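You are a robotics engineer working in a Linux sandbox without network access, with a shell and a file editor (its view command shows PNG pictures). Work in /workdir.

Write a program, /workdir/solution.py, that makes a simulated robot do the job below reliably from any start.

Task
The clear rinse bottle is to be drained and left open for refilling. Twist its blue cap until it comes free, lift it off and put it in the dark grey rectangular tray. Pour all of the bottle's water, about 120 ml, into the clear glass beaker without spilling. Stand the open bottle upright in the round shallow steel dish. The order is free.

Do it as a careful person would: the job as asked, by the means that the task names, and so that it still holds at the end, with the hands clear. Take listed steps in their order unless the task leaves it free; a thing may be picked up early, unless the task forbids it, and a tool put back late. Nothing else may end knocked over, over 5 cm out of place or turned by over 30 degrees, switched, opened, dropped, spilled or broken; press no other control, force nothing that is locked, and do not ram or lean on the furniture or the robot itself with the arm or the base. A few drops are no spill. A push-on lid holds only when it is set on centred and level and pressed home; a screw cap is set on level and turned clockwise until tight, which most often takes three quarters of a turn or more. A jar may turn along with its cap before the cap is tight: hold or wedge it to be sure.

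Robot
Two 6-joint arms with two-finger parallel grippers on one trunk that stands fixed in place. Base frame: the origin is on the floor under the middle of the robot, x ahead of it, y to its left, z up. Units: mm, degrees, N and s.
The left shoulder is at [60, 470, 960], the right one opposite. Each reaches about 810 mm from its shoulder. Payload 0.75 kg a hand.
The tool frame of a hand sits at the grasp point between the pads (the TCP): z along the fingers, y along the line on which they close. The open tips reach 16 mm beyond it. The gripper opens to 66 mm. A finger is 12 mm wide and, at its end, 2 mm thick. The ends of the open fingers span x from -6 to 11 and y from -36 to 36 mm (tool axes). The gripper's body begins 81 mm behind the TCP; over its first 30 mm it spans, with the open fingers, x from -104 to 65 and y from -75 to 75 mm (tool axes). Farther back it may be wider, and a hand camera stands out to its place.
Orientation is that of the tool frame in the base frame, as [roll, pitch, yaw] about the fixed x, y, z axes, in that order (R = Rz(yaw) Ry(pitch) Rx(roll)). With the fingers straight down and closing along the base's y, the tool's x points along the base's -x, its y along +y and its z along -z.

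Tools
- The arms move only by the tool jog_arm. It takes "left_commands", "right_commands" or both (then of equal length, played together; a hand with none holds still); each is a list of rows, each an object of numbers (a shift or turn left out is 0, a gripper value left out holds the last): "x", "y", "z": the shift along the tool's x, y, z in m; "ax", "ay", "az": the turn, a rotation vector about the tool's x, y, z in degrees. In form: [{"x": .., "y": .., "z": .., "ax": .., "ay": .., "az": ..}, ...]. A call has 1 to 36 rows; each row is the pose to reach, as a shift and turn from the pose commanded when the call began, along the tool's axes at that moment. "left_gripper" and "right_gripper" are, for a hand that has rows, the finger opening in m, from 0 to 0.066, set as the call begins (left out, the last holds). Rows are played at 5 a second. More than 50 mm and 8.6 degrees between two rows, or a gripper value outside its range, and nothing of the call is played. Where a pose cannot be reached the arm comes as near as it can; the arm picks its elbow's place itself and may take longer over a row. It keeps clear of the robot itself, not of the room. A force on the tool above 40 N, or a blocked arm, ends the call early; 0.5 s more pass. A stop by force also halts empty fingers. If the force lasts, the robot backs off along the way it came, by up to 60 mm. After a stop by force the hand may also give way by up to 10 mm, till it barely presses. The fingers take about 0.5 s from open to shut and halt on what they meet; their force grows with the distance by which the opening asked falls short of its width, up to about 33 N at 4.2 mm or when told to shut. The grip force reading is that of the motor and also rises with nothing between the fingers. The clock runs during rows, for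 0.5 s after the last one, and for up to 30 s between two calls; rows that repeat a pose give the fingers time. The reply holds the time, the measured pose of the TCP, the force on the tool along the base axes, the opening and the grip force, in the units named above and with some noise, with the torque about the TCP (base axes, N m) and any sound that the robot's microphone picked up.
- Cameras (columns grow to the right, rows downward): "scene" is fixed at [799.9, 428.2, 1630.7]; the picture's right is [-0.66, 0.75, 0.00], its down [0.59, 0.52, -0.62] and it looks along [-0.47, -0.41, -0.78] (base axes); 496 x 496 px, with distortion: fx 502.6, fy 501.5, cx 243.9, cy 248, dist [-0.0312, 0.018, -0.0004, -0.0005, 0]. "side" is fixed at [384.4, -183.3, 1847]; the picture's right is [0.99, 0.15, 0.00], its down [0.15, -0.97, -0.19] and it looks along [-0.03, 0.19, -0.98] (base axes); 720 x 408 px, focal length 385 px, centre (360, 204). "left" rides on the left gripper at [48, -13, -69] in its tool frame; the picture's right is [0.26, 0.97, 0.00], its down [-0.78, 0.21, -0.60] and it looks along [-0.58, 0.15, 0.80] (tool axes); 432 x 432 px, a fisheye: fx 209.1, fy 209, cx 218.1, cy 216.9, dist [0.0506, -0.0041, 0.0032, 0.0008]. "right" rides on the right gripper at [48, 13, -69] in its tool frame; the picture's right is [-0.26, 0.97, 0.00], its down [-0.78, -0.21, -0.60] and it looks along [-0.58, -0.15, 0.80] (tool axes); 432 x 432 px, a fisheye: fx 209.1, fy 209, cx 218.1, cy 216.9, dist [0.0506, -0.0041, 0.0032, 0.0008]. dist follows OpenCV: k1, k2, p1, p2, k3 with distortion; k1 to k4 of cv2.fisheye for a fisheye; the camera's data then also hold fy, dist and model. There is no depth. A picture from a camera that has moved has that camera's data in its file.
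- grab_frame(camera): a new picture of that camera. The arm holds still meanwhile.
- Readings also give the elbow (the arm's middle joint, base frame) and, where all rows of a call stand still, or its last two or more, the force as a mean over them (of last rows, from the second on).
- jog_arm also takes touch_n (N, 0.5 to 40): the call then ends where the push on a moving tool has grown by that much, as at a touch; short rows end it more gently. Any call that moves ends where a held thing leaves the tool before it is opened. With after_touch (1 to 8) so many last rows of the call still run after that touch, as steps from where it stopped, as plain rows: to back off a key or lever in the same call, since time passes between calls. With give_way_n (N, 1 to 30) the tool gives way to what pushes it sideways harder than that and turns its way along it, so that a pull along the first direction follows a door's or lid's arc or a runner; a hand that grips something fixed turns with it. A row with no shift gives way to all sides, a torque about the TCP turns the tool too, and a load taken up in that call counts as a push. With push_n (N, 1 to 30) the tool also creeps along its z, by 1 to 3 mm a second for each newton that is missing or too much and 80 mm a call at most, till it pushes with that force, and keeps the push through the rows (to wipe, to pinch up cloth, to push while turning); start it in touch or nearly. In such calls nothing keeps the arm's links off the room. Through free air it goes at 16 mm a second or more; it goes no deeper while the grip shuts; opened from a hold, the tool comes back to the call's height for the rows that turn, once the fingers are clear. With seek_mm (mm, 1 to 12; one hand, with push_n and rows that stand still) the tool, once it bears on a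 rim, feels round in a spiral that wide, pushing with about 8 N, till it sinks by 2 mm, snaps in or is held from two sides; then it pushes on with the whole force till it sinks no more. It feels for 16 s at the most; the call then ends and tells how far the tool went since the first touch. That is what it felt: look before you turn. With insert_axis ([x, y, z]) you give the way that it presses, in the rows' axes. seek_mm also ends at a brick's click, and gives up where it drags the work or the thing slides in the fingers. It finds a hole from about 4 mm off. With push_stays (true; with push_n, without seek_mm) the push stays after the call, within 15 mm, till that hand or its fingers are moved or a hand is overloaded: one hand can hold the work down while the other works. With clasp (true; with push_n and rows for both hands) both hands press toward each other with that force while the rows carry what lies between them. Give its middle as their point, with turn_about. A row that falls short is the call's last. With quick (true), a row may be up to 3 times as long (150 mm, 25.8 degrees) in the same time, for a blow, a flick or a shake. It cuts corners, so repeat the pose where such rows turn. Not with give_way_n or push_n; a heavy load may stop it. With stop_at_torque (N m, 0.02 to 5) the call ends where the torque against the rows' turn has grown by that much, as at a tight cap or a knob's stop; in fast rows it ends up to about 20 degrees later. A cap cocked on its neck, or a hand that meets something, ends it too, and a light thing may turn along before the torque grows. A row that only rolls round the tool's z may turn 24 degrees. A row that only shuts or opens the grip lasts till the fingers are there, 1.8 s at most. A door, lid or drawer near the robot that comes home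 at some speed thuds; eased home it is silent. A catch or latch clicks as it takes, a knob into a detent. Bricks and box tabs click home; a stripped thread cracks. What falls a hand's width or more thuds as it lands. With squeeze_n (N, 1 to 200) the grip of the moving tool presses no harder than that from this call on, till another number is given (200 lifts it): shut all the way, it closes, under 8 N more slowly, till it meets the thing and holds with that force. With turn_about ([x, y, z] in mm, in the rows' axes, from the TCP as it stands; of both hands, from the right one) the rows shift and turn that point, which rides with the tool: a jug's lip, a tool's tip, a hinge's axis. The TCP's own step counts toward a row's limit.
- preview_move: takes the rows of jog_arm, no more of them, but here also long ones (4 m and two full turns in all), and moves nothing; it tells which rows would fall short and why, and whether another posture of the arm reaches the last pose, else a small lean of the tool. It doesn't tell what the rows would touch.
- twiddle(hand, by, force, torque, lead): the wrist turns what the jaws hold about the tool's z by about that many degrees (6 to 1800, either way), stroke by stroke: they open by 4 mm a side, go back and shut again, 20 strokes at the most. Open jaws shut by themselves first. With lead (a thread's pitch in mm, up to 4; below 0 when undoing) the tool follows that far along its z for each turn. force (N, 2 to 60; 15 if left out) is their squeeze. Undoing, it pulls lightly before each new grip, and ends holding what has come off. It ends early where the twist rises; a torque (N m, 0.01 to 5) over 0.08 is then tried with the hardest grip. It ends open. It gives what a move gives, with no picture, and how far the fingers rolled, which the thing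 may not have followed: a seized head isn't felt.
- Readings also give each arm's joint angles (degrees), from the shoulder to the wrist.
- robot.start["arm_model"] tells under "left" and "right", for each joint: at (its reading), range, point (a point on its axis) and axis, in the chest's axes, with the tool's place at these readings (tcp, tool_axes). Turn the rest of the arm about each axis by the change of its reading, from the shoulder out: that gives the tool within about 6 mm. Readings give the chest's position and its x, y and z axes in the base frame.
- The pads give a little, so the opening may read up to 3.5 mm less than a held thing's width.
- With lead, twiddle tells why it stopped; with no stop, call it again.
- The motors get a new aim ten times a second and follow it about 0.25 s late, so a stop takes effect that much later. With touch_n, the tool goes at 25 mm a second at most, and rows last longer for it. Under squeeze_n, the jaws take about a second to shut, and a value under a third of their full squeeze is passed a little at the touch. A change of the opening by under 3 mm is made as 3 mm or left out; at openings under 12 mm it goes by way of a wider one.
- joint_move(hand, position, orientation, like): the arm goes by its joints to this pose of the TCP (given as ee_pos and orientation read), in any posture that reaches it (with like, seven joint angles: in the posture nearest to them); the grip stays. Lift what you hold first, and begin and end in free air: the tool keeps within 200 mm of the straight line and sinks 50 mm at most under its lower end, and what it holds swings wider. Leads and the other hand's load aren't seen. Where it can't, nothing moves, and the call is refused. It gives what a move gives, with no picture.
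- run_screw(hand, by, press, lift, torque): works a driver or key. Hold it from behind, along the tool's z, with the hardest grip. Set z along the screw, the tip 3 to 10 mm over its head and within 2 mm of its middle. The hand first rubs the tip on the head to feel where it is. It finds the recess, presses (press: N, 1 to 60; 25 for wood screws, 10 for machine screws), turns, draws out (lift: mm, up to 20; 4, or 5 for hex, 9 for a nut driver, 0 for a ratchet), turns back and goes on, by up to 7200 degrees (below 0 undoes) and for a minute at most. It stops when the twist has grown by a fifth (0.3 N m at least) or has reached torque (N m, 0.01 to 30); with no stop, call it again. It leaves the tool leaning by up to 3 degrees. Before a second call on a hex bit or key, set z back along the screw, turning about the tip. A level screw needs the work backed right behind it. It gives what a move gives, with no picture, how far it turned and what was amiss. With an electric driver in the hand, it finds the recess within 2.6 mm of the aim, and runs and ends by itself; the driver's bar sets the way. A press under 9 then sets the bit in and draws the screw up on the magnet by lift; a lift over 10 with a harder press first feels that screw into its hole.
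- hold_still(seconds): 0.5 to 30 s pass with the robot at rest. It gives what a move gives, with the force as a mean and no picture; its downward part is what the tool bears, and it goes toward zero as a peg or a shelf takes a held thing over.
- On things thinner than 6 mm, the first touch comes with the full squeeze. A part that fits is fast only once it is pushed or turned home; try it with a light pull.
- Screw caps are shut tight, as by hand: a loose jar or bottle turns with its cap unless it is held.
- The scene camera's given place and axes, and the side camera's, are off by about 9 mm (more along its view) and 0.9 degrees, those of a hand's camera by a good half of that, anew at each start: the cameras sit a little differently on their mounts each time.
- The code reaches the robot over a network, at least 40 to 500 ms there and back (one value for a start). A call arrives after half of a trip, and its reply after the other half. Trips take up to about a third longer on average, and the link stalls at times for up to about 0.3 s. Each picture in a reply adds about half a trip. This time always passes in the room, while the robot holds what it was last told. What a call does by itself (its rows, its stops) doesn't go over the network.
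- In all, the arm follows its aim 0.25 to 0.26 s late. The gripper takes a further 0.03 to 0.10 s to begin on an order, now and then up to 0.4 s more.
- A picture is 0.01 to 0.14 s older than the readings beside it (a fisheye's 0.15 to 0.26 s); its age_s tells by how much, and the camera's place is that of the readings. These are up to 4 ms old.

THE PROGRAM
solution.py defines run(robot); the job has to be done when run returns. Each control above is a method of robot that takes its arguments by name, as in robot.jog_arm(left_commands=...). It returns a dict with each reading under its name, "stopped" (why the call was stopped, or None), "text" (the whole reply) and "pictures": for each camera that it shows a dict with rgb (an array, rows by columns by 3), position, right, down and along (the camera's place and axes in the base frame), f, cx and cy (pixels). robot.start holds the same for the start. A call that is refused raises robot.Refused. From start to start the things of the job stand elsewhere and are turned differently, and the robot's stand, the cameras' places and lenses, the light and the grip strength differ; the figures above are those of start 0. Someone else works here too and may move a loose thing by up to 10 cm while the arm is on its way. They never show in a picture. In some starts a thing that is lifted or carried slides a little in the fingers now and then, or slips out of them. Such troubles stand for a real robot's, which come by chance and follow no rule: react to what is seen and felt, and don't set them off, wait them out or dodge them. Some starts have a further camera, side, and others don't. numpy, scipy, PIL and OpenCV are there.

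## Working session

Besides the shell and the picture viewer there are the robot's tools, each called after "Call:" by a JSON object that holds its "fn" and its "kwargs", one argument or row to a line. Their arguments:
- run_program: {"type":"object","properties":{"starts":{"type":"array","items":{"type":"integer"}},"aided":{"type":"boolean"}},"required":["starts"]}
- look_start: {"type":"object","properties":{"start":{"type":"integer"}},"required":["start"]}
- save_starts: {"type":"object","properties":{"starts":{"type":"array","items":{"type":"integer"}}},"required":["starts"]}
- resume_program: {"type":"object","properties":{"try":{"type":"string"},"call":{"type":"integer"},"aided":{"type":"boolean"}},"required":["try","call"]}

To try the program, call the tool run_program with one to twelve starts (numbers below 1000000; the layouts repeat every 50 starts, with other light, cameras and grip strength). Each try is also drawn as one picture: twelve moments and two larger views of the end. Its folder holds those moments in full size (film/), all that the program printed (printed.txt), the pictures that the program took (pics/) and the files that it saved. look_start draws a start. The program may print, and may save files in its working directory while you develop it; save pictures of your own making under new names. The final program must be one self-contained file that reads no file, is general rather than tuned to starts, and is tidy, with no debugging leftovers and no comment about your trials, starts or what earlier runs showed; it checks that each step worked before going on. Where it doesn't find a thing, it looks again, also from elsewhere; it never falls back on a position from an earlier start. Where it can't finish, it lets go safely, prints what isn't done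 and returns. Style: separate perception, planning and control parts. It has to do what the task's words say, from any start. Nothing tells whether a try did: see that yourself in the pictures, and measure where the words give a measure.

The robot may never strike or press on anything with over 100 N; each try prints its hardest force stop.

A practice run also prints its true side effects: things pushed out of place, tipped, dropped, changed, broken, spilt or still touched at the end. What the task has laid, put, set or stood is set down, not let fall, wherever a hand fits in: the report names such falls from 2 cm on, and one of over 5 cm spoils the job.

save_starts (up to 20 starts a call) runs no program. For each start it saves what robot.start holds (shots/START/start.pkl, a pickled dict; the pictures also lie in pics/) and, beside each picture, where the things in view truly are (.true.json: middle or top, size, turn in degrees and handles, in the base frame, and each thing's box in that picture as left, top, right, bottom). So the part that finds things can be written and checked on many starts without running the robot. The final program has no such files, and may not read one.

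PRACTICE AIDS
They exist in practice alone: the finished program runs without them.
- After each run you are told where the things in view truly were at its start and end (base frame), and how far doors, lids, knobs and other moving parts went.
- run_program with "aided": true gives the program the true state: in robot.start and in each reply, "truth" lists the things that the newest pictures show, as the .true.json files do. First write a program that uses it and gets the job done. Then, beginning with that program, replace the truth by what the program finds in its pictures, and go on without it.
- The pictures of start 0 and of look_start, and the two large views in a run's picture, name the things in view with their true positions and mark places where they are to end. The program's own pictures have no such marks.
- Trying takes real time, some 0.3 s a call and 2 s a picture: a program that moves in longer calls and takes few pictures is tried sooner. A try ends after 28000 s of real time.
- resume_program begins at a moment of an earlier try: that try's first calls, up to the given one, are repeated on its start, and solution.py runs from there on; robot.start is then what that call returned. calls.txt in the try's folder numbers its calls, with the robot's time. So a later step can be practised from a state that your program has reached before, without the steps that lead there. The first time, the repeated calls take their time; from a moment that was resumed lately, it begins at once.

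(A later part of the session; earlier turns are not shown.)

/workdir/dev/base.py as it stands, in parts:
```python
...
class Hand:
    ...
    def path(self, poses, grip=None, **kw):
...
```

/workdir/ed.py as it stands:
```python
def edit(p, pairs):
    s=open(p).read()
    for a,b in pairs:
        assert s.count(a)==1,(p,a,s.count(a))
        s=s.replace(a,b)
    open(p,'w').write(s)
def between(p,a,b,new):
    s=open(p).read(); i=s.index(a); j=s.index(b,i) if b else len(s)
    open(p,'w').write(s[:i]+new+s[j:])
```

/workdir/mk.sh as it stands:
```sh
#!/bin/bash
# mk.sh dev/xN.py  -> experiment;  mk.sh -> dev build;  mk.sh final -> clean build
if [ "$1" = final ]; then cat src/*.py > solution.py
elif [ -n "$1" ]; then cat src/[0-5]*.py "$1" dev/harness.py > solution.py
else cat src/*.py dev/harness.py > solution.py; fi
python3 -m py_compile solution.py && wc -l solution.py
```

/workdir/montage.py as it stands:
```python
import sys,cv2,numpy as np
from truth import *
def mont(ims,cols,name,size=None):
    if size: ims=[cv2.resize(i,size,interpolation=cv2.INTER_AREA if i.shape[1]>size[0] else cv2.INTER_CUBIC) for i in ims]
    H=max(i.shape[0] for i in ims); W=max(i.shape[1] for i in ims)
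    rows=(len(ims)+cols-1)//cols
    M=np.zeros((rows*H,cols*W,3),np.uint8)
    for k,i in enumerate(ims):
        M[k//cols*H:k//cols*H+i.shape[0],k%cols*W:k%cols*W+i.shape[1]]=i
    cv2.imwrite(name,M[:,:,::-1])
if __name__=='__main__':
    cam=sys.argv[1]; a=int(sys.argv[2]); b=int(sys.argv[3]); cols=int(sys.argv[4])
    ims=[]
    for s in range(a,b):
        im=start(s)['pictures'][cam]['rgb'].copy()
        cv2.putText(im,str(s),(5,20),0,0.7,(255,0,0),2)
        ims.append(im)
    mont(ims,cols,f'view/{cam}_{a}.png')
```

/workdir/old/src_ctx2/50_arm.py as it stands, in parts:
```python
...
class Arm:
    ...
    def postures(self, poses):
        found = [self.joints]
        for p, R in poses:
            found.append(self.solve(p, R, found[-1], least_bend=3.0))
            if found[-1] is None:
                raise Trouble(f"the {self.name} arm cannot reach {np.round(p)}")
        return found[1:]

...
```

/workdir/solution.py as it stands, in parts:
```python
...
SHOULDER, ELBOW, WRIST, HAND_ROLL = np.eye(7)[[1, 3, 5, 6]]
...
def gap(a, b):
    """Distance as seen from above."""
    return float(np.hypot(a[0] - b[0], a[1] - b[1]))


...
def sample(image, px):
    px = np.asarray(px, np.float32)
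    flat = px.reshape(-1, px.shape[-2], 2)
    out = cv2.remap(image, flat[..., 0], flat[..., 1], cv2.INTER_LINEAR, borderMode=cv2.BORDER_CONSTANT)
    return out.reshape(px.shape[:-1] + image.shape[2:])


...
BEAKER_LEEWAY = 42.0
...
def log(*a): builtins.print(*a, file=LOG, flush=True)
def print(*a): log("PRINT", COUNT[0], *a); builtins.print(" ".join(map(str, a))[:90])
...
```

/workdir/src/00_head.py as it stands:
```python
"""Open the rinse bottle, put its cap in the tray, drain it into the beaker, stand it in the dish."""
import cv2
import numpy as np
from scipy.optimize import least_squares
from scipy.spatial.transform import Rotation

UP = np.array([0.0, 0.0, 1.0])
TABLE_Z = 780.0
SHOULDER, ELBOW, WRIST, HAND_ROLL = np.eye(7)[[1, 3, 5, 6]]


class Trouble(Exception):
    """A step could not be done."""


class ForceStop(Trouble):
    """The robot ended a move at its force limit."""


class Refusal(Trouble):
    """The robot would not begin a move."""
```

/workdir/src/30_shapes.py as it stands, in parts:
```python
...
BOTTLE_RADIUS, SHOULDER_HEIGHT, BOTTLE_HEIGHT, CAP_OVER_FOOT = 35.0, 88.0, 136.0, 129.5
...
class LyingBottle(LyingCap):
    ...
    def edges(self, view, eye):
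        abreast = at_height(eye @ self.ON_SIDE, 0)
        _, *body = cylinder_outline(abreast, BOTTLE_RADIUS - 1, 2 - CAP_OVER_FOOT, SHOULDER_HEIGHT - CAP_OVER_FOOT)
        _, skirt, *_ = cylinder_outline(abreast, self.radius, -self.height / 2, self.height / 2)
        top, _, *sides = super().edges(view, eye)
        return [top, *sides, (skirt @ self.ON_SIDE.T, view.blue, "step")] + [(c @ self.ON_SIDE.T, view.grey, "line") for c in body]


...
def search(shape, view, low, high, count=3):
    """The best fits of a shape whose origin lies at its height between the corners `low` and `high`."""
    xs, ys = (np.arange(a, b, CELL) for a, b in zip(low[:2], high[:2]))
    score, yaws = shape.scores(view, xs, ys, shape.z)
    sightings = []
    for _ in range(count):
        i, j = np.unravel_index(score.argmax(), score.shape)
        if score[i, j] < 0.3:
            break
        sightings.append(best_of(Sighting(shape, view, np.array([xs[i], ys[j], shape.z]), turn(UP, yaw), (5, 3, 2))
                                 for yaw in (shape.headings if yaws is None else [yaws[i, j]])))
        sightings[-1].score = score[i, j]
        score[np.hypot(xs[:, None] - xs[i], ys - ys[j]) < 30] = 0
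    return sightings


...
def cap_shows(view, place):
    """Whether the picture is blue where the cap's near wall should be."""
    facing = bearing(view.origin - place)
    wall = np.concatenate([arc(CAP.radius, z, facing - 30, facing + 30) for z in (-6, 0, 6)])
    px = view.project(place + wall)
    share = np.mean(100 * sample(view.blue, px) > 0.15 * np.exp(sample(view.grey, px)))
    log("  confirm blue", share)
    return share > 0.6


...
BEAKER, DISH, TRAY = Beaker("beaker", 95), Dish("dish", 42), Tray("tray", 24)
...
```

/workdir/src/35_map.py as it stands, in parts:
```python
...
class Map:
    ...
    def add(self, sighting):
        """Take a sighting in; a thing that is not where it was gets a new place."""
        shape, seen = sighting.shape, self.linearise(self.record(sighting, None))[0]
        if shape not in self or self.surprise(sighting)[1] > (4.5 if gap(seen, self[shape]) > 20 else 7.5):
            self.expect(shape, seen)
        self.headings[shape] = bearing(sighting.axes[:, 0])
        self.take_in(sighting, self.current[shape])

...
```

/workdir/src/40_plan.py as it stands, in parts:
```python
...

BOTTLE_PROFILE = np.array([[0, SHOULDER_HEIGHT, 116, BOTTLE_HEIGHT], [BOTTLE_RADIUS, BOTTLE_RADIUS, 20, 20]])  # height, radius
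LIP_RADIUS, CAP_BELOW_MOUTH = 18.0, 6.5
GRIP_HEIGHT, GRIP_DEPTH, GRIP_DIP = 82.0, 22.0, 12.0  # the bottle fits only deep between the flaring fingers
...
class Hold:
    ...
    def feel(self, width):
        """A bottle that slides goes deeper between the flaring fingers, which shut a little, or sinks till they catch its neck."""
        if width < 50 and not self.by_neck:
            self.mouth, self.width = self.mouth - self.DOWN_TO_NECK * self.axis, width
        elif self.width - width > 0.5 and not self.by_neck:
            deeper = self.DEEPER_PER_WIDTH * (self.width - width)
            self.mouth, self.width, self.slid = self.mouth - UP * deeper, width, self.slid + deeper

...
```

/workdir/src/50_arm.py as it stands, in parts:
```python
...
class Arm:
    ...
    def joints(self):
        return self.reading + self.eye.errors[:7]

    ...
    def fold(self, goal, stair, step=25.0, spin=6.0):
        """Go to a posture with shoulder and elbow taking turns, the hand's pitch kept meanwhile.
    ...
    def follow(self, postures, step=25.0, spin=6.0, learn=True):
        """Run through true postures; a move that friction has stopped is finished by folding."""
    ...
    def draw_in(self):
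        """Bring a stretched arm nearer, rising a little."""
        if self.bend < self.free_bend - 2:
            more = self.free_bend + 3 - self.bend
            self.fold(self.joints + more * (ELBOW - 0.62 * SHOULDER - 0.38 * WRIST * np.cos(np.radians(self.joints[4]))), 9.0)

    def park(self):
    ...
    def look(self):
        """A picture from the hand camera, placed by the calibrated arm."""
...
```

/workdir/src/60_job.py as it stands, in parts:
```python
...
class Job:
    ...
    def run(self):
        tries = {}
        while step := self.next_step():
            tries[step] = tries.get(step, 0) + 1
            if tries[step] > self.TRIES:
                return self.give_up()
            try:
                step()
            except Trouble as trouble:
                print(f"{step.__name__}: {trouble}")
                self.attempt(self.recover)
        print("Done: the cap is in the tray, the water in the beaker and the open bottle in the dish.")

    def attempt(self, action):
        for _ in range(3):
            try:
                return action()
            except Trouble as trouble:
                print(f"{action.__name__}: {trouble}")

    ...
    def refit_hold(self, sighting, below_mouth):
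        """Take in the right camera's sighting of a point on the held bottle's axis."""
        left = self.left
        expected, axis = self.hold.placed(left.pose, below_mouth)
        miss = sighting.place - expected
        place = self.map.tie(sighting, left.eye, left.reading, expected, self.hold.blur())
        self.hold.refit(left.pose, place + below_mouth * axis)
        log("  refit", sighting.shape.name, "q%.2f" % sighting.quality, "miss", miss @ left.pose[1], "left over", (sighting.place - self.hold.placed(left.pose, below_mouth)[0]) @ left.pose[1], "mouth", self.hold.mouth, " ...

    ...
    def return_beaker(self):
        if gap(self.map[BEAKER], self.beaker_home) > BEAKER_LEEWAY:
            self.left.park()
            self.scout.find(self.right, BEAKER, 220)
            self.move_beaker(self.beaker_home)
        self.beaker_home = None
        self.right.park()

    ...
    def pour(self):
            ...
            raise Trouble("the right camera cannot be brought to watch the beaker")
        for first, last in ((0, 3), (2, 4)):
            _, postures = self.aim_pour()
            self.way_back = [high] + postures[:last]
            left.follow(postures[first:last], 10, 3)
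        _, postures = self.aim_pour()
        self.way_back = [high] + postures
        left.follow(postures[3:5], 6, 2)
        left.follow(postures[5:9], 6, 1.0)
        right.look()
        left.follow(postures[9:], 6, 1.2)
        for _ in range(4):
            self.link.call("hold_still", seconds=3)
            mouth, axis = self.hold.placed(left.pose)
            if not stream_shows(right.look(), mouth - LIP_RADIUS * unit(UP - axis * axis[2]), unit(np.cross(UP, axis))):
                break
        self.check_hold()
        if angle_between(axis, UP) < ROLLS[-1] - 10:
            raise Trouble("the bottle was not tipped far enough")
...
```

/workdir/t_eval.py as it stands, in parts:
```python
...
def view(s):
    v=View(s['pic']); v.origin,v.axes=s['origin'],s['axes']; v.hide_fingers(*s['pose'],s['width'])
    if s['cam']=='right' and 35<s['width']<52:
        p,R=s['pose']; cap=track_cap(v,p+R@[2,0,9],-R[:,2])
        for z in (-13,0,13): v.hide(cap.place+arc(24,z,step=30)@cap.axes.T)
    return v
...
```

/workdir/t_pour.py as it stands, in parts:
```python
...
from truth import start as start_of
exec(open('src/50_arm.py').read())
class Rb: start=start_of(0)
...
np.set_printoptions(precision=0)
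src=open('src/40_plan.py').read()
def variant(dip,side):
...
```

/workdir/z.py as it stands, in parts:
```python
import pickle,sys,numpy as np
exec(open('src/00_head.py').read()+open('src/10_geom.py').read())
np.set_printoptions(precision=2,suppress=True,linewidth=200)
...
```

View /workdir/runs/032_start90/film.png

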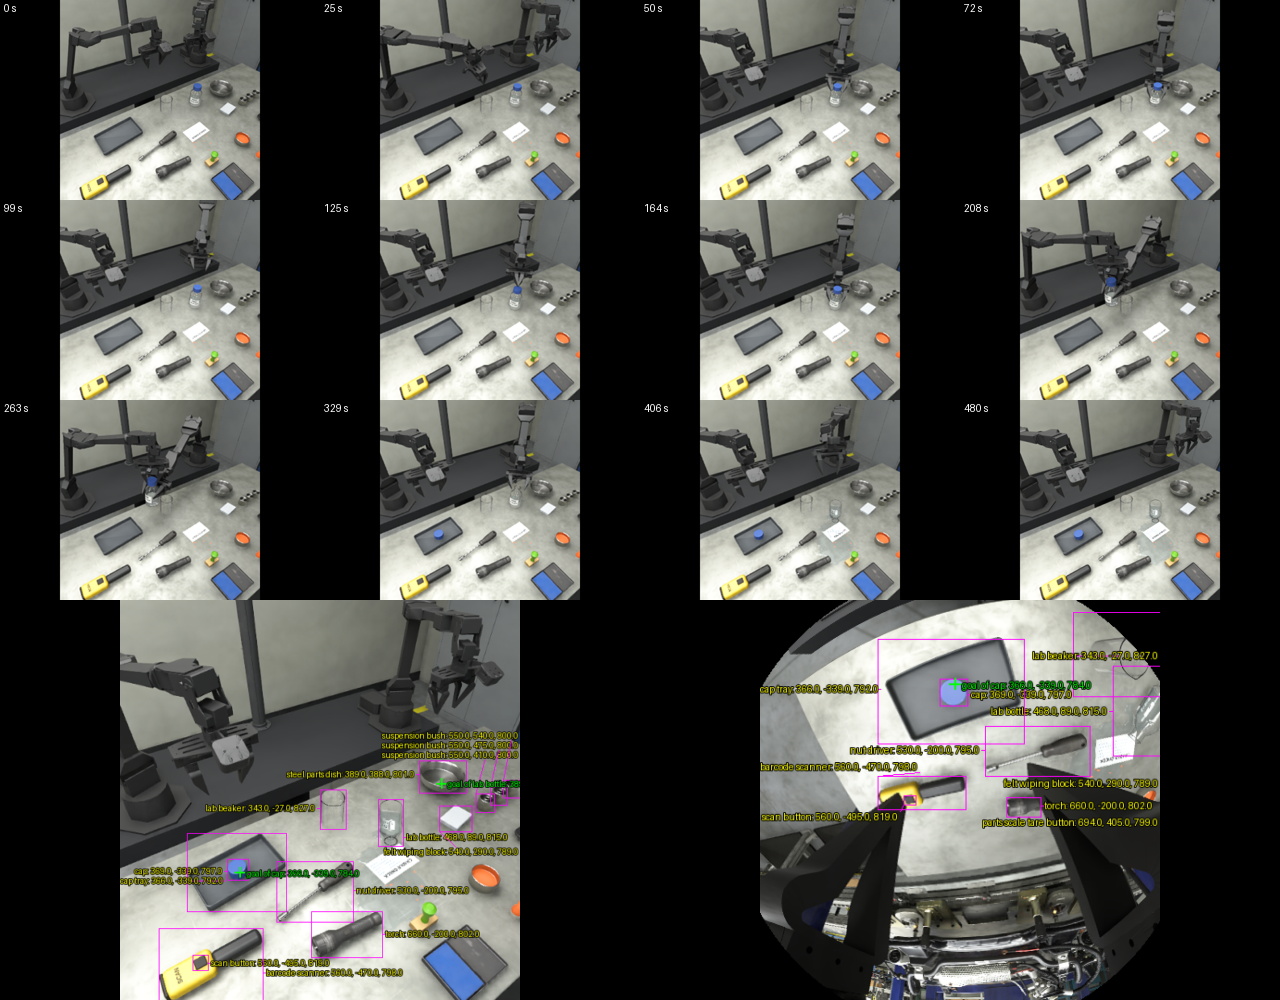

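```bash
cd /workdir && cat > /tmp/e.py <<'EOF'
import sys; sys.path.insert(0, '/workdir')
from ed import edit
edit('src/30_shapes.py', [
("        sightings[-1].score = score[i, j]\n", ""),
("""    share = np.mean(100 * sample(view.blue, px) > 0.15 * np.exp(sample(view.grey, px)))
    log("  confirm blue", share)
    return share > 0.6
""", """    return np.mean(100 * sample(view.blue, px) > 0.15 * np.exp(sample(view.grey, px))) > 0.6
"""),
])
import re
for p in ('src/35_map.py', 'src/50_arm.py', 'src/60_job.py'):
    s = open(p).read()
    s = re.sub(r"^ *log\(.*\n", "", s, flags=re.M)
    open(p, 'w').write(s)
edit('src/60_job.py', [
("        miss = sighting.place - expected\n", ""),
("""        left.follow(postures[5:9], 6, 1.0)
        right.look()
""", """        left.follow(postures[5:9], 6, 1.0)
"""),
("""        if gap(self.map[BEAKER], self.beaker_home) > BEAKER_LEEWAY:
""", """        if BEAKER not in self.map or gap(self.map[BEAKER], self.beaker_home) > BEAKER_LEEWAY:
"""),
("""            try:
                step()
            except Trouble as trouble:
""", """            try:
                step()
            except SETBACKS as trouble:
"""),
("""                return action()
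            except Trouble as trouble:
""", """                return action()
            except SETBACKS as trouble:
"""),
])
edit('src/00_head.py', [
('''    """The robot would not begin a move."""
''', '''    """The robot would not begin a move."""


SETBACKS = (Trouble, ValueError)  # a fit that breaks down raises the latter
'''),
])
EOF
python3 /tmp/e.py && ./mk.sh final && grep -n "log(" solution.py; awk 'length > 125 {print FILENAME": "FNR": "length}' solution.py; python3 -m pyflakes solution.py 2>&1 | head; python3 - <<'EOF'
import ast, re, collections
src = open('/workdir/solution.py').read()
names = collections.Counter(re.findall(r"[A-Za-z_][A-Za-z_0-9]*", src))
tree = ast.parse(src)
defs = set()
for n in ast.walk(tree):
    if isinstance(n, (ast.FunctionDef, ast.ClassDef)): defs.add(n.name)
    if isinstance(n, ast.Name) and isinstance(n.ctx, ast.Store): defs.add(n.id)
    if isinstance(n, ast.Attribute) and isinstance(n.ctx, ast.Store): defs.add(n.attr)
    if isinstance(n, ast.arg): defs.add(n.arg)
print([d for d in defs if names[d] < 2])
EOF
```

```text
1729 solution.py
204:        self.grey = np.log(colour.mean(2) + 15)
solution.py: 387: 131
solution.py: 739: 127
solution.py: 770: 131
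solution.py: 1165: 126
python3.13: No module named pyflakes
['__getitem__', '__contains__']
```

```bash
cd /workdir && cat > /tmp/e.py <<'EOF'
import sys; sys.path.insert(0, '/workdir')
from ed import edit
edit('src/30_shapes.py', [
("""        return [top, *sides, (skirt @ self.ON_SIDE.T, view.blue, "step")] + [(c @ self.ON_SIDE.T, view.grey, "line") for c in body]
""", """        glass = [(c @ self.ON_SIDE.T, view.grey, "line") for c in body]
        return [top, *sides, (skirt @ self.ON_SIDE.T, view.blue, "step"), *glass]
"""),
])
edit('src/40_plan.py', [
("""BOTTLE_PROFILE = np.array([[0, SHOULDER_HEIGHT, 116, BOTTLE_HEIGHT], [BOTTLE_RADIUS, BOTTLE_RADIUS, 20, 20]])  # height, radius
""", """BOTTLE_PROFILE = np.array([[0, SHOULDER_HEIGHT, 116, BOTTLE_HEIGHT],  # heights
                           [BOTTLE_RADIUS, BOTTLE_RADIUS, 20, 20]])   # radii
"""),
('''        """A bottle that slides goes deeper between the flaring fingers, which shut a little, or sinks till they catch its neck."""
''', '''        """A sliding bottle goes deeper between the flaring fingers, which then shut a little, or sinks to its neck."""
'''),
])
edit('src/50_arm.py', [
("""            self.fold(self.joints + more * (ELBOW - 0.62 * SHOULDER - 0.38 * WRIST * np.cos(np.radians(self.joints[4]))), 9.0)
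""", """            way = ELBOW - 0.62 * SHOULDER - 0.38 * WRIST * np.cos(np.radians(self.joints[4]))
            self.fold(self.joints + more * way, 9.0)
"""),
])
EOF
python3 /tmp/e.py && ./mk.sh && export OMP_NUM_THREADS=1 && python3 mock.py $(seq 0 5 49) | tail; ./mk.sh final; md5sum solution.py; tail -5 solution.py
```

```text
1828 solution.py
1732 solution.py
4a481dfc4ed8fef695546bfab63361a6  solution.py
        self.way_back = []


def run(robot):
    Job(robot).run()
```

Call:
{"fn": "run_program", "kwargs": {
  "starts": [130,131,132,133,134,135,136,137,138,139],
  "aided": false
}}

```text
start 130: the program ran to its end; ended at 294 s after 121 calls; force stops 0; side effects: none; picture: runs/033_start130/film.png
truly, at the start (base frame, mm): lab bottle middle [375.0, 143.0, 848.0], turned 135.0 degrees; cap middle [375.0, 143.0, 909.0], turned 135.0 degrees; cap tray top [399.0, -370.0, 784.0], turned -48.0 degrees; lab beaker middle [431.0, -59.0, 827.0], turned 151.0 degrees; nut dish top [378.0, 296.0, 794.0], turned 5.0 degrees; steel parts dish middle [378.0, 296.0, 801.0], turned 5.0 degrees; felt wiping block middle [590.0, 240.0, 789.0], turned -80.0 degrees; cap tray middle [399.0, -370.0, 792.0], turned -48.0 degrees; suspension bush middle [600.0, 360.0, 800.0], turned -90.0 degrees
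truly, at the end (base frame, mm): lab bottle middle [379.0, 290.0, 862.0], turned 136.0 degrees; cap middle [401.0, -369.0, 797.0], turned 114.0 degrees; cap tray top [399.0, -370.0, 784.0], turned -48.0 degrees; lab beaker middle [431.0, -59.0, 827.0], turned 151.0 degrees; nut dish top [378.0, 296.0, 794.0], turned 5.0 degrees; steel parts dish middle [378.0, 296.0, 801.0], turned 5.0 degrees; cap tray middle [399.0, -370.0, 792.0], turned -48.0 degrees; suspension bush middle [600.0, 360.0, 800.0], turned -90.0 degrees; felt wiping block middle [590.0, 240.0, 789.0], turned -80.0 degrees; suspension bush middle [600.0, 425.0, 800.0], turned -90.0 degrees; nut driver middle [580.0, -250.0, 795.0], turned -82.0 degrees; left bench drawer middle [429.0, 350.0, 673.0], slid to 0.0 (shut 0.0, open 340.0); suspension bush middle [600.0, 490.0, 800.0], turned -90.0 degrees; scan button middle [610.0, -545.0, 819.0], slid to -0.0 (shut 0.0, open 3.0); barcode scanner middle [610.0, -519.0, 798.0], turned -90.0 degrees; right bench drawer middle [429.0, -250.0, 673.0], slid to 0.0 (shut 0.0, open 340.0)
truly, parts that move: scan button slides from 0 (shut) to 3 (open) mm: -0 at the start, -0 to -0 on the way, -0 at the end; right bench drawer slides from 0 (shut) to 340 (open) mm: 0 at the start, 0 to 0 on the way, 0 at the end; left bench drawer slides from 0 (shut) to 340 (open) mm: 0 at the start, 0 to 0 on the way, 0 at the end; parts scale tare button slides from 0 (shut) to 2 (open) mm: -0 at the start, -0 to -0 on the way, -0 at the end
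Done: the cap is in the tray, the water in the beaker and the open bottle in the dish.

start 131: the program ran to its end; ended at 281 s after 125 calls; force stops 0; side effects: none; picture: runs/033_start131/film.png
truly, at the start (base frame, mm): lab bottle middle [378.0, 135.0, 848.0], turned 120.0 degrees; cap middle [378.0, 135.0, 909.0], turned 120.0 degrees; cap tray top [408.0, -326.0, 784.0], turned 83.0 degrees; lab beaker middle [425.0, -8.0, 827.0], turned -59.0 degrees; nut dish top [442.0, 276.0, 794.0], turned 4.0 degrees; steel parts dish middle [442.0, 276.0, 801.0], turned 4.0 degrees; cap tray middle [408.0, -326.0, 792.0], turned 83.0 degrees
truly, at the end (base frame, mm): lab bottle middle [443.0, 277.0, 862.0], turned 144.0 degrees; cap middle [409.0, -327.0, 797.0], turned 102.0 degrees; cap tray top [408.0, -326.0, 784.0], turned 83.0 degrees; lab beaker middle [425.0, -8.0, 827.0], turned -59.0 degrees; nut dish top [442.0, 276.0, 794.0], turned 4.0 degrees; steel parts dish middle [442.0, 276.0, 801.0], turned 4.0 degrees; cap tray middle [408.0, -326.0, 792.0], turned 83.0 degrees; felt wiping block middle [640.0, 290.0, 789.0], turned -80.0 degrees; suspension bush middle [650.0, 410.0, 800.0], turned -90.0 degrees; suspension bush middle [650.0, 475.0, 800.0], turned -90.0 degrees; nut driver middle [630.0, -200.0, 795.0], turned -82.0 degrees; left bench drawer middle [479.0, 400.0, 673.0], slid to 0.0 (shut 0.0, open 340.0); scan button middle [660.0, -495.0, 819.0], slid to -0.0 (shut 0.0, open 3.0); suspension bush middle [650.0, 540.0, 800.0], turned -90.0 degrees; barcode scanner middle [660.0, -469.0, 798.0], turned -90.0 degrees; index card middle [660.0, 20.0, 781.0], turned -87.0 degrees
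truly, parts that move: scan button slides from 0 (shut) to 3 (open) mm: -0 at the start, -0 to -0 on the way, -0 at the end; right bench drawer slides from 0 (shut) to 340 (open) mm: 0 at the start, 0 to 0 on the way, 0 at the end; left bench drawer slides from 0 (shut) to 340 (open) mm: 0 at the start, 0 to 0 on the way, 0 at the end
Done: the cap is in the tray, the water in the beaker and the open bottle in the dish.

start 132: the program ran to its end; ended at 312 s after 127 calls; force stops 0; side effects: none; picture: runs/033_start132/film.png
truly, at the start (base frame, mm): lab bottle middle [465.0, 56.0, 848.0], turned 101.0 degrees; cap middle [465.0, 56.0, 909.0], turned 101.0 degrees; cap tray top [390.0, -432.0, 784.0], turned -29.0 degrees; lab beaker middle [340.0, -22.0, 827.0], turned -101.0 degrees; nut dish top [385.0, 286.0, 794.0], turned 176.0 degrees; steel parts dish middle [385.0, 286.0, 801.0], turned 176.0 degrees; index card middle [610.0, -30.0, 781.0], turned -87.0 degrees
truly, at the end (base frame, mm): lab bottle middle [389.0, 281.0, 862.0], turned 97.0 degrees; cap middle [391.0, -430.0, 797.0], turned 66.0 degrees; cap tray top [390.0, -432.0, 784.0], turned -29.0 degrees; lab beaker middle [340.0, -22.0, 827.0], turned -101.0 degrees; nut dish top [385.0, 286.0, 794.0], turned 176.0 degrees; steel parts dish middle [385.0, 286.0, 801.0], turned 176.0 degrees; cap tray middle [390.0, -432.0, 792.0], turned -29.0 degrees; felt wiping block middle [590.0, 240.0, 789.0], turned -80.0 degrees; suspension bush middle [600.0, 360.0, 800.0], turned -90.0 degrees; nut driver middle [580.0, -250.0, 795.0], turned -82.0 degrees; suspension bush middle [600.0, 425.0, 800.0], turned -90.0 degrees; suspension bush middle [600.0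, 490.0, 800.0], turned -90.0 degrees; left bench drawer middle [429.0, 350.0, 673.0], slid to 0.0 (shut 0.0, open 340.0); scan button middle [610.0, -545.0, 819.0], slid to -0.0 (shut 0.0, open 3.0); barcode scanner middle [610.0, -520.0, 798.0], turned -90.0 degrees; torch middle [710.0, -250.0, 802.0], turned -96.0 degrees
truly, parts that move: scan button slides from 0 (shut) to 3 (open) mm: -0 at the start, -0 to -0 on the way, -0 at the end; right bench drawer slides from 0 (shut) to 340 (open) mm: 0 at the start, 0 to 0 on the way, 0 at the end; left bench drawer slides from 0 (shut) to 340 (open) mm: 0 at the start, 0 to 0 on the way, 0 at the end; parts scale tare button slides from 0 (shut) to 2 (open) mm: -0 at the start, -0 to -0 on the way, -0 at the end
Done: the cap is in the tray, the water in the beaker and the open bottle in the dish.

start 133: the program ran to its end; ended at 321 s after 127 calls; force stops 0; side effects: none; picture: runs/033_start133/film.png
truly, at the start (base frame, mm): lab bottle middle [305.0, 11.0, 848.0], turned -117.0 degrees; cap middle [305.0, 11.0, 909.0], turned -117.0 degrees; cap tray top [336.0, -280.0, 784.0], turned 102.0 degrees; lab beaker middle [427.0, 27.0, 827.0], turned -64.0 degrees; nut dish top [287.0, 216.0, 794.0], turned 84.0 degrees; steel parts dish middle [287.0, 216.0, 801.0], turned 84.0 degrees; cap tray middle [336.0, -280.0, 792.0], turned 102.0 degrees; nut driver middle [530.0, -250.0, 795.0], turned -82.0 degrees; index card middle [560.0, -30.0, 781.0], turned -87.0 degrees; felt wiping block middle [540.0, 240.0, 789.0], turned -80.0 degrees; right bench drawer middle [379.0, -250.0, 673.0], slid to 0.0 (shut 0.0, open 340.0)
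truly, at the end (base frame, mm): lab bottle middle [291.0, 206.0, 862.0], turned -134.0 degrees; cap middle [338.0, -280.0, 797.0], turned -107.0 degrees; cap tray top [336.0, -280.0, 784.0], turned 102.0 degrees; lab beaker middle [427.0, 27.0, 827.0], turned -64.0 degrees; nut dish top [287.0, 216.0, 794.0], turned 84.0 degrees; steel parts dish middle [287.0, 216.0, 801.0], turned 84.0 degrees; cap tray middle [336.0, -280.0, 792.0], turned 102.0 degrees; nut driver middle [530.0, -250.0, 795.0], turned -82.0 degrees; felt wiping block middle [540.0, 240.0, 789.0], turned -80.0 degrees; barcode scanner middle [560.0, -520.0, 798.0], turned -90.0 degrees; suspension bush middle [550.0, 360.0, 800.0], turned -90.0 degrees; torch middle [660.0, -250.0, 802.0], turned -96.0 degrees; left bench drawer middle [379.0, 350.0, 673.0], slid to 0.0 (shut 0.0, open 340.0); suspension bush middle [550.0, 425.0, 800.0], turned -90.0 degrees; right bench drawer middle [379.0, -250.0, 673.0], slid to 0.0 (shut 0.0, open 340.0)
truly, parts that move: right bench drawer slides from 0 (shut) to 340 (open) mm: 0 at the start, 0 to 0 on the way, 0 at the end; parts scale tare button slides from 0 (shut) to 2 (open) mm: -0 at the start, -0 to -0 on the way, -0 at the end; left bench drawer slides from 0 (shut) to 340 (open) mm: 0 at the start, 0 to 0 on the way, 0 at the end; scan button slides from 0 (shut) to 3 (open) mm: -0 at the start, -0 to -0 on the way, -0 at the end
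Done: the cap is in the tray, the water in the beaker and the open bottle in the dish.

start 134: the program ran to its end; ended at 323 s after 125 calls; force stops 0; side effects: none; picture: runs/033_start134/film.png
truly, at the start (base frame, mm): lab bottle middle [437.0, 14.0, 848.0], turned 79.0 degrees; cap middle [437.0, 14.0, 909.0], turned 79.0 degrees; cap tray top [392.0, -343.0, 784.0], turned -77.0 degrees; lab beaker middle [308.0, -59.0, 827.0], turned 166.0 degrees; nut dish top [295.0, 157.0, 794.0], turned -169.0 degrees; steel parts dish middle [295.0, 157.0, 801.0], turned -169.0 degrees; cap tray middle [392.0, -343.0, 792.0], turned -77.0 degrees; nut driver middle [530.0, -250.0, 795.0], turned -82.0 degrees; index card middle [560.0, -30.0, 781.0], turned -87.0 degrees; right bench drawer middle [379.0, -250.0, 673.0], slid to 0.0 (shut 0.0, open 340.0); felt wiping block middle [540.0, 240.0, 789.0], turned -80.0 degrees
truly, at the end (base frame, mm): lab bottle middle [300.0, 154.0, 862.0], turned 76.0 degrees; cap middle [395.0, -346.0, 797.0], turned 62.0 degrees; cap tray top [392.0, -343.0, 784.0], turned -77.0 degrees; lab beaker middle [308.0, -59.0, 827.0], turned 166.0 degrees; nut dish top [295.0, 157.0, 794.0], turned -169.0 degrees; steel parts dish middle [295.0, 157.0, 801.0], turned -169.0 degrees; cap tray middle [392.0, -343.0, 792.0], turned -77.0 degrees; nut driver middle [530.0, -250.0, 795.0], turned -82.0 degrees; felt wiping block middle [540.0, 240.0, 789.0], turned -80.0 degrees; scan button middle [560.0, -545.0, 819.0], slid to -0.0 (shut 0.0, open 3.0); barcode scanner middle [560.0, -519.0, 798.0], turned -90.0 degrees; torch middle [660.0, -250.0, 802.0], turned -96.0 degrees; suspension bush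 middle [550.0, 360.0, 800.0], turned -90.0 degrees; index card middle [560.0, -30.0, 781.0], turned -87.0 degrees; right bench drawer middle [379.0, -250.0, 673.0], slid to 0.0 (shut 0.0, open 340.0); left bench drawer middle [379.0, 350.0, 673.0], slid to 0.0 (shut 0.0, open 340.0)
truly, parts that move: right bench drawer slides from 0 (shut) to 340 (open) mm: 0 at the start, 0 to 0 on the way, 0 at the end; scan button slides from 0 (shut) to 3 (open) mm: -0 at the start, -0 to -0 on the way, -0 at the end; parts scale tare button slides from 0 (shut) to 2 (open) mm: -0 at the start, -0 to -0 on the way, -0 at the end; left bench drawer slides from 0 (shut) to 340 (open) mm: 0 at the start, 0 to 0 on the way, 0 at the end; press lever turns from 0 (shut) to 110 (open) degrees: -0 at the start, -0 to -0 on the way, -0 at the end
Done: the cap is in the tray, the water in the beaker and the open bottle in the dish.

start 135: the program ran to its end; ended at 284 s after 129 calls; force stops 0; side effects: none; picture: runs/033_start135/film.png
truly, at the start (base frame, mm): lab bottle middle [431.0, 74.0, 848.0], turned 39.0 degrees; cap middle [431.0, 74.0, 909.0], turned 39.0 degrees; cap tray top [381.0, -245.0, 784.0], turned -87.0 degrees; lab beaker middle [406.0, -45.0, 827.0], turned 45.0 degrees; nut dish top [484.0, 309.0, 794.0], turned -73.0 degrees; cap tray middle [381.0, -245.0, 792.0], turned -87.0 degrees; steel parts dish middle [484.0, 309.0, 801.0], turned -73.0 degrees
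truly, at the end (base frame, mm): lab bottle middle [484.0, 325.0, 862.0], turned 67.0 degrees; cap middle [381.0, -245.0, 797.0], turned 36.0 degrees; cap tray top [381.0, -245.0, 784.0], turned -87.0 degrees; lab beaker middle [406.0, -45.0, 827.0], turned 45.0 degrees; nut dish top [484.0, 309.0, 794.0], turned -73.0 degrees; steel parts dish middle [484.0, 309.0, 801.0], turned -73.0 degrees; suspension bush middle [650.0, 360.0, 800.0], turned -90.0 degrees; felt wiping block middle [640.0, 240.0, 789.0], turned -80.0 degrees; cap tray middle [381.0, -245.0, 792.0], turned -87.0 degrees; suspension bush middle [650.0, 425.0, 800.0], turned -90.0 degrees; suspension bush middle [650.0, 490.0, 800.0], turned -90.0 degrees; nut driver middle [630.0, -250.0, 795.0], turned -82.0 degrees; left bench drawer middle [479.0, 350.0, 673.0], slid to 0.0 (shut 0.0, open 340.0); scan button middle [660.0, -545.0, 819.0], slid to -0.0 (shut 0.0, open 3.0); right bench drawer middle [479.0, -250.0, 673.0], slid to 0.0 (shut 0.0, open 340.0); barcode scanner middle [660.0, -520.0, 798.0], turned -90.0 degrees
truly, parts that move: scan button slides from 0 (shut) to 3 (open) mm: -0 at the start, -0 to -0 on the way, -0 at the end; right bench drawer slides from 0 (shut) to 340 (open) mm: 0 at the start, 0 to 0 on the way, 0 at the end; left bench drawer slides from 0 (shut) to 340 (open) mm: 0 at the start, 0 to 0 on the way, 0 at the end; press lever turns from 0 (shut) to 110 (open) degrees: -0 at the start, -0 to -0 on the way, -0 at the end
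Done: the cap is in the tray, the water in the beaker and the open bottle in the dish.

start 136: the program ran to its end; ended at 450 s after 216 calls; force stops 0; side effects: none; picture: runs/033_start136/film.png
truly, at the start (base frame, mm): lab bottle middle [370.0, 123.0, 848.0], turned -103.0 degrees; cap middle [370.0, 123.0, 909.0], turned -103.0 degrees; cap tray top [513.0, -279.0, 784.0], turned -91.0 degrees; lab beaker middle [421.0, -1.0, 827.0], turned 90.0 degrees; nut dish top [453.0, 459.0, 794.0], turned -52.0 degrees; cap tray middle [513.0, -279.0, 792.0], turned -91.0 degrees
truly, at the end (base frame, mm): lab bottle middle [399.0, 159.0, 848.0], turned -93.0 degrees; cap middle [360.0, -122.0, 793.0], turned -89.0 degrees; cap tray top [513.0, -279.0, 784.0], turned -91.0 degrees; lab beaker middle [421.0, -1.0, 827.0], turned 90.0 degrees; nut dish top [453.0, 459.0, 794.0], turned -52.0 degrees; cap tray middle [513.0, -279.0, 792.0], turned -91.0 degrees; right bench drawer middle [479.0, -200.0, 673.0], slid to 0.0 (shut 0.0, open 340.0); nut driver middle [630.0, -200.0, 795.0], turned -82.0 degrees; felt wiping block middle [640.0, 290.0, 789.0], turned -80.0 degrees; index card middle [660.0, 20.0, 781.0], turned -87.0 degrees; steel parts dish middle [453.0, 459.0, 801.0], turned -52.0 degrees; suspension bush middle [650.0, 410.0, 800.0], turned -90.0 degrees; torch middle [760.0, -200.0, 802.0], turned -96.0 degrees
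truly, parts that move: scan button slides from 0 (shut) to 3 (open) mm: -0 at the start, -0 to -0 on the way, -0 at the end; right bench drawer slides from 0 (shut) to 340 (open) mm: 0 at the start, 0 to 0 on the way, 0 at the end; left bench drawer slides from 0 (shut) to 340 (open) mm: 0 at the start, 0 to 0 on the way, 0 at the end; parts scale tare button slides from 0 (shut) to 2 (open) mm: -0 at the start, -0 to -0 on the way, -0 at the end
stow_cap: the tray is not where it was
stow_cap: the tray is not where it was
stow_cap: the tray is not where it was
stow_cap: the tray is not where it was
stow_cap: the tray is not where it was
stow_cap: the tray is not where it was
stow_cap: the tray is not where it was
Not done: put the cap in the tray; pour the water into the beaker; stand the open bottle in the dish

start 137: the program ran to its end; ended at 308 s after 123 calls; force stops 0; side effects: none; picture: runs/033_start137/film.png
truly, at the start (base frame, mm): lab bottle middle [521.0, 43.0, 848.0], turned -153.0 degrees; cap middle [521.0, 43.0, 909.0], turned -153.0 degrees; cap tray top [387.0, -353.0, 784.0], turned 32.0 degrees; lab beaker middle [404.0, -44.0, 827.0], turned -53.0 degrees; nut dish top [383.0, 258.0, 794.0], turned 44.0 degrees; emergency stop button middle [664.0, 875.0, 1060.0], slid to 0.0 (shut 0.0, open 8.0); reset button middle [682.0, 860.0, 1150.0], slid to -0.0 (shut 0.0, open 4.0); cap tray middle [387.0, -353.0, 792.0], turned 32.0 degrees; call switch middle [679.0, 930.0, 975.0], turned to 0.0 degrees (shut 0.0, open 90.0); recall button middle [682.0, 930.0, 1150.0], slid to -0.0 (shut 0.0, open 4.0); mains switch middle [678.0, 985.0, 1060.0], turned to 90.0 degrees (shut 0.0, open 90.0); press ram middle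 [760.0, 650.0, 985.0], slid to -0.0 (shut 0.0, open 58.0)
truly, at the end (base frame, mm): lab bottle middle [388.0, 253.0, 862.0], turned -144.0 degrees; cap middle [390.0, -352.0, 797.0], turned -175.0 degrees; cap tray top [387.0, -353.0, 784.0], turned 32.0 degrees; lab beaker middle [404.0, -44.0, 827.0], turned -53.0 degrees; nut dish top [383.0, 258.0, 794.0], turned 44.0 degrees; steel parts dish middle [383.0, 258.0, 801.0], turned 44.0 degrees; cap tray middle [387.0, -353.0, 792.0], turned 32.0 degrees; felt wiping block middle [590.0, 240.0, 789.0], turned -80.0 degrees; suspension bush middle [600.0, 360.0, 800.0], turned -90.0 degrees; nut driver middle [580.0, -250.0, 795.0], turned -82.0 degrees; suspension bush middle [600.0, 425.0, 800.0], turned -90.0 degrees; left bench drawer middle [429.0, 350.0, 673.0], slid to 0.0 (shut 0.0, open 340.0); suspension bush middle [600.0, 490.0, 800.0], turned -90.0 degrees; scan button middle [610.0, -545.0, 819.0], slid to -0.0 (shut 0.0, open 3.0); barcode scanner middle [610.0, -520.0, 798.0], turned -90.0 degrees; right bench drawer middle [429.0, -250.0, 673.0], slid to 0.0 (shut 0.0, open 340.0)
truly, parts that move: emergency stop button slides from 0 (shut) to 8 (open) mm: 0 at the start, 0 to 0 on the way, 0 at the end; reset button slides from 0 (shut) to 4 (open) mm: -0 at the start, -0 to -0 on the way, -0 at the end; call switch turns from 0 (shut) to 90 (open) degrees: 0 at the start, 0 to 0 on the way, 0 at the end; recall button slides from 0 (shut) to 4 (open) mm: -0 at the start, -0 to -0 on the way, -0 at the end; mains switch turns from 0 (shut) to 90 (open) degrees: 90 at the start, 90 to 90 on the way, 90 at the end; press ram slides from 0 (shut) to 58 (open) mm: -0 at the start, -0 to -0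 on the way, -0 at the end; scan button slides from 0 (shut) to 3 (open) mm: -0 at the start, -0 to -0 on the way, -0 at the end; right bench drawer slides from 0 (shut) to 340 (open) mm: 0 at the start, 0 to 0 on the way, 0 at the end
Done: the cap is in the tray, the water in the beaker and the open bottle in the dish.

start 138: the program ran to its end; ended at 382 s after 177 calls; force stops 0; side effects: none; picture: runs/033_start138/film.png
truly, at the start (base frame, mm): lab bottle middle [406.0, 82.0, 848.0], turned -129.0 degrees; cap middle [406.0, 82.0, 909.0], turned -129.0 degrees; cap tray top [443.0, -441.0, 784.0], turned -91.0 degrees; lab beaker middle [543.0, -83.0, 827.0], turned -87.0 degrees; nut dish top [487.0, 304.0, 794.0], turned 100.0 degrees; steel parts dish middle [487.0, 304.0, 801.0], turned 100.0 degrees
truly, at the end (base frame, mm): lab bottle middle [491.0, 306.0, 862.0], turned -102.0 degrees; cap middle [438.0, -440.0, 797.0], turned -159.0 degrees; cap tray top [443.0, -441.0, 784.0], turned -91.0 degrees; lab beaker middle [538.0, -31.0, 827.0], turned -89.0 degrees; nut dish top [487.0, 304.0, 794.0], turned 100.0 degrees; steel parts dish middle [487.0, 304.0, 801.0], turned 100.0 degrees; suspension bush middle [650.0, 310.0, 800.0], turned -90.0 degrees; suspension bush middle [650.0, 375.0, 800.0], turned -90.0 degrees; cap tray middle [443.0, -441.0, 792.0], turned -91.0 degrees; felt wiping block middle [640.0, 190.0, 789.0], turned -80.0 degrees; suspension bush middle [650.0, 440.0, 800.0], turned -90.0 degrees; nut driver middle [630.0, -300.0, 795.0], turned -82.0 degrees; left bench drawer middle [479.0, 300.0, 673.0], slid to 0.0 (shut 0.0, open 340.0); press lever middle [822.0, 555.0, 1139.0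], turned to -0.0 degrees (shut 0.0, open 110.0); right bench drawer middle [479.0, -300.0, 673.0], slid to 0.0 (shut 0.0, open 340.0)
truly, parts that move: right bench drawer slides from 0 (shut) to 340 (open) mm: 0 at the start, 0 to 0 on the way, 0 at the end; left bench drawer slides from 0 (shut) to 340 (open) mm: 0 at the start, 0 to 0 on the way, 0 at the end; press lever turns from 0 (shut) to 110 (open) degrees: -0 at the start, -0 to -0 on the way, -0 at the end; press ram slides from 0 (shut) to 58 (open) mm: -0 at the start, -0 to -0 on the way, -0 at the end; scan button slides from 0 (shut) to 3 (open) mm: -0 at the start, -0 to -0 on the way, -0 at the end
take_bottle: the left arm was stopped in row 6 (left hand): the held thing left the tool
pour: the beaker is not where it was
Done: the cap is in the tray, the water in the beaker and the open bottle in the dish.

start 139: the program ran to its end; ended at 352 s after 154 calls; force stops 0; side effects: none; picture: runs/033_start139/film.png
truly, at the start (base frame, mm): lab bottle middle [505.0, 34.0, 848.0], turned -48.0 degrees; cap middle [505.0, 34.0, 909.0], turned -48.0 degrees; cap tray top [431.0, -384.0, 784.0], turned 106.0 degrees; lab beaker middle [454.0, -102.0, 827.0], turned -86.0 degrees; nut dish top [430.0, 386.0, 794.0], turned 169.0 degrees; steel parts dish middle [430.0, 386.0, 801.0], turned 169.0 degrees; felt wiping block middle [590.0, 240.0, 789.0], turned -80.0 degrees; cap tray middle [431.0, -384.0, 792.0], turned 106.0 degrees; suspension bush middle [600.0, 360.0, 800.0], turned -90.0 degrees
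truly, at the end (base frame, mm): lab bottle middle [436.0, 384.0, 862.0], turned -31.0 degrees; cap middle [431.0, -384.0, 797.0], turned -81.0 degrees; cap tray top [431.0, -384.0, 784.0], turned 106.0 degrees; lab beaker middle [443.0, -88.0, 827.0], turned -82.0 degrees; nut dish top [430.0, 386.0, 794.0], turned 169.0 degrees; steel parts dish middle [430.0, 386.0, 801.0], turned 169.0 degrees; suspension bush middle [600.0, 360.0, 800.0], turned -90.0 degrees; suspension bush middle [600.0, 425.0, 800.0], turned -90.0 degrees; cap tray middle [431.0, -384.0, 792.0], turned 106.0 degrees; suspension bush middle [600.0, 490.0, 800.0], turned -90.0 degrees; felt wiping block middle [590.0, 240.0, 789.0], turned -80.0 degrees; nut driver middle [580.0, -250.0, 795.0], turned -82.0 degrees; left bench drawer middle [429.0, 350.0, 673.0], slid to 0.0 (shut 0.0, open 340.0); scan button middle [610.0, -545.0, 819.0], slid to -0.0 (shut 0.0, open 3.0); parts scale tare button middle [744.0, 355.0, 799.0], slid to -0.0 (shut 0.0, open 2.0); press lever middle [772.0, 605.0, 1139.0], turned to -0.0 degrees (shut 0.0, open 110.0)
truly, parts that move: scan button slides from 0 (shut) to 3 (open) mm: -0 at the start, -0 to -0 on the way, -0 at the end; right bench drawer slides from 0 (shut) to 340 (open) mm: 0 at the start, 0 to 0 on the way, 0 at the end; left bench drawer slides from 0 (shut) to 340 (open) mm: 0 at the start, 0 to 0 on the way, 0 at the end; parts scale tare button slides from 0 (shut) to 2 (open) mm: -0 at the start, -0 to -0 on the way, -0 at the end; press ram slides from 0 (shut) to 58 (open) mm: -0 at the start, -0 to -0 on the way, -0 at the end; press lever turns from 0 (shut) to 110 (open) degrees: -0 at the start, -0 to -0 on the way, -0 at the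 end
Done: the cap is in the tray, the water in the beaker and the open bottle in the dish.
```

```bash
cd /workdir; ls runs/033_start136 runs/033_start136/pics | head -70; cat shw.py; sed -n 68,100p runs/033_start136/calls.txt | cut -c1-150
```

```text
runs/033_start136:
calls.txt
film
film.png
pics
printed.txt
solution.py

runs/033_start136/pics:
000_left.json
000_left.png
000_right.json
000_right.png
000_scene.json
000_scene.png
000_side.json
000_side.png
008_left.json
008_left.png
011_left.json
011_left.png
012_right.json
012_right.png
014_left.json
014_left.png
018_right.json
018_right.png
020_right.json
020_right.png
023_right.json
023_right.png
029_left.json
029_left.png
033_left.json
033_left.png
038_left.json
038_left.png
040_left.json
040_left.png
043_left.json
043_left.png
051_right.json
051_right.png
053_right.json
053_right.png
102_right.json
102_right.png
105_right.json
105_right.png
109_right.json
109_right.png
122_right.json
122_right.png
125_right.json
125_right.png
129_right.json
129_right.png
142_right.json
142_right.png
144_right.json
144_right.png
149_right.json
149_right.png
161_right.json
161_right.png
163_right.json
163_right.png
169_right.json
169_right.png
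181_right.json
import sys,glob,pickle,cv2
from montage import mont
# shw.py cols size RUN/call[:x:y:w] ...
cols=int(sys.argv[1]); size=int(sys.argv[2]); ims=[]; run=None
for a in sys.argv[3:]:
    if '/' in a:
        run,a=a.split('/'); S=pickle.load(open(glob.glob(f'runs/{run}/shots.pkl')[0],'rb'))['shots']
    a=a.split(':'); s=[s for s in S if s['n']==int(a[0])][0] if int(a[0])>0 else S[int(a[0])]; im=s['pic']['rgb']
    if len(a)>1: x,y,w=map(int,a[1:]); im=im[y:y+w,x:x+w]
    im=cv2.resize(im,(size,size),interpolation=cv2.INTER_CUBIC if size>im.shape[0] else cv2.INTER_AREA).copy(); cv2.putText(im,f"{run[-7:]} {s['n']} {s['cam']}",(5,20),0,0.5,(255,0,0),2); ims.append(im)
mont(ims,cols,'view/a.png')
68 133.1 s jog_arm
69 134.4 s jog_arm
70 138.4 s jog_arm
71 139.8 s jog_arm
72 143.8 s jog_arm
73 145.2 s jog_arm
74 149.2 s jog_arm
75 151.8 s jog_arm
76 154.2 s jog_arm
77 157.2 s jog_arm
78 163.4 s jog_arm
79 163.4 s grab_frame
80 166.3 s jog_arm
81 166.4 s grab_frame
82 170.0 s jog_arm
83 171.6 s jog_arm
84 173.2 s jog_arm
85 173.2 s grab_frame
86 174.9 s hold_still
87 181.6 s jog_arm
88 183.6 s jog_arm
89 185.3 s jog_arm
90 187.3 s jog_arm
91 189.3 s jog_arm
92 190.4 s joint_move
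93 191.9 s jog_arm
94 196.8 s jog_arm
95 200.2 s jog_arm
96 200.2 s grab_frame
97 203.1 s jog_arm
98 203.1 s grab_frame
99 206.8 s jog_arm
100 208.4 s jog_arm
```

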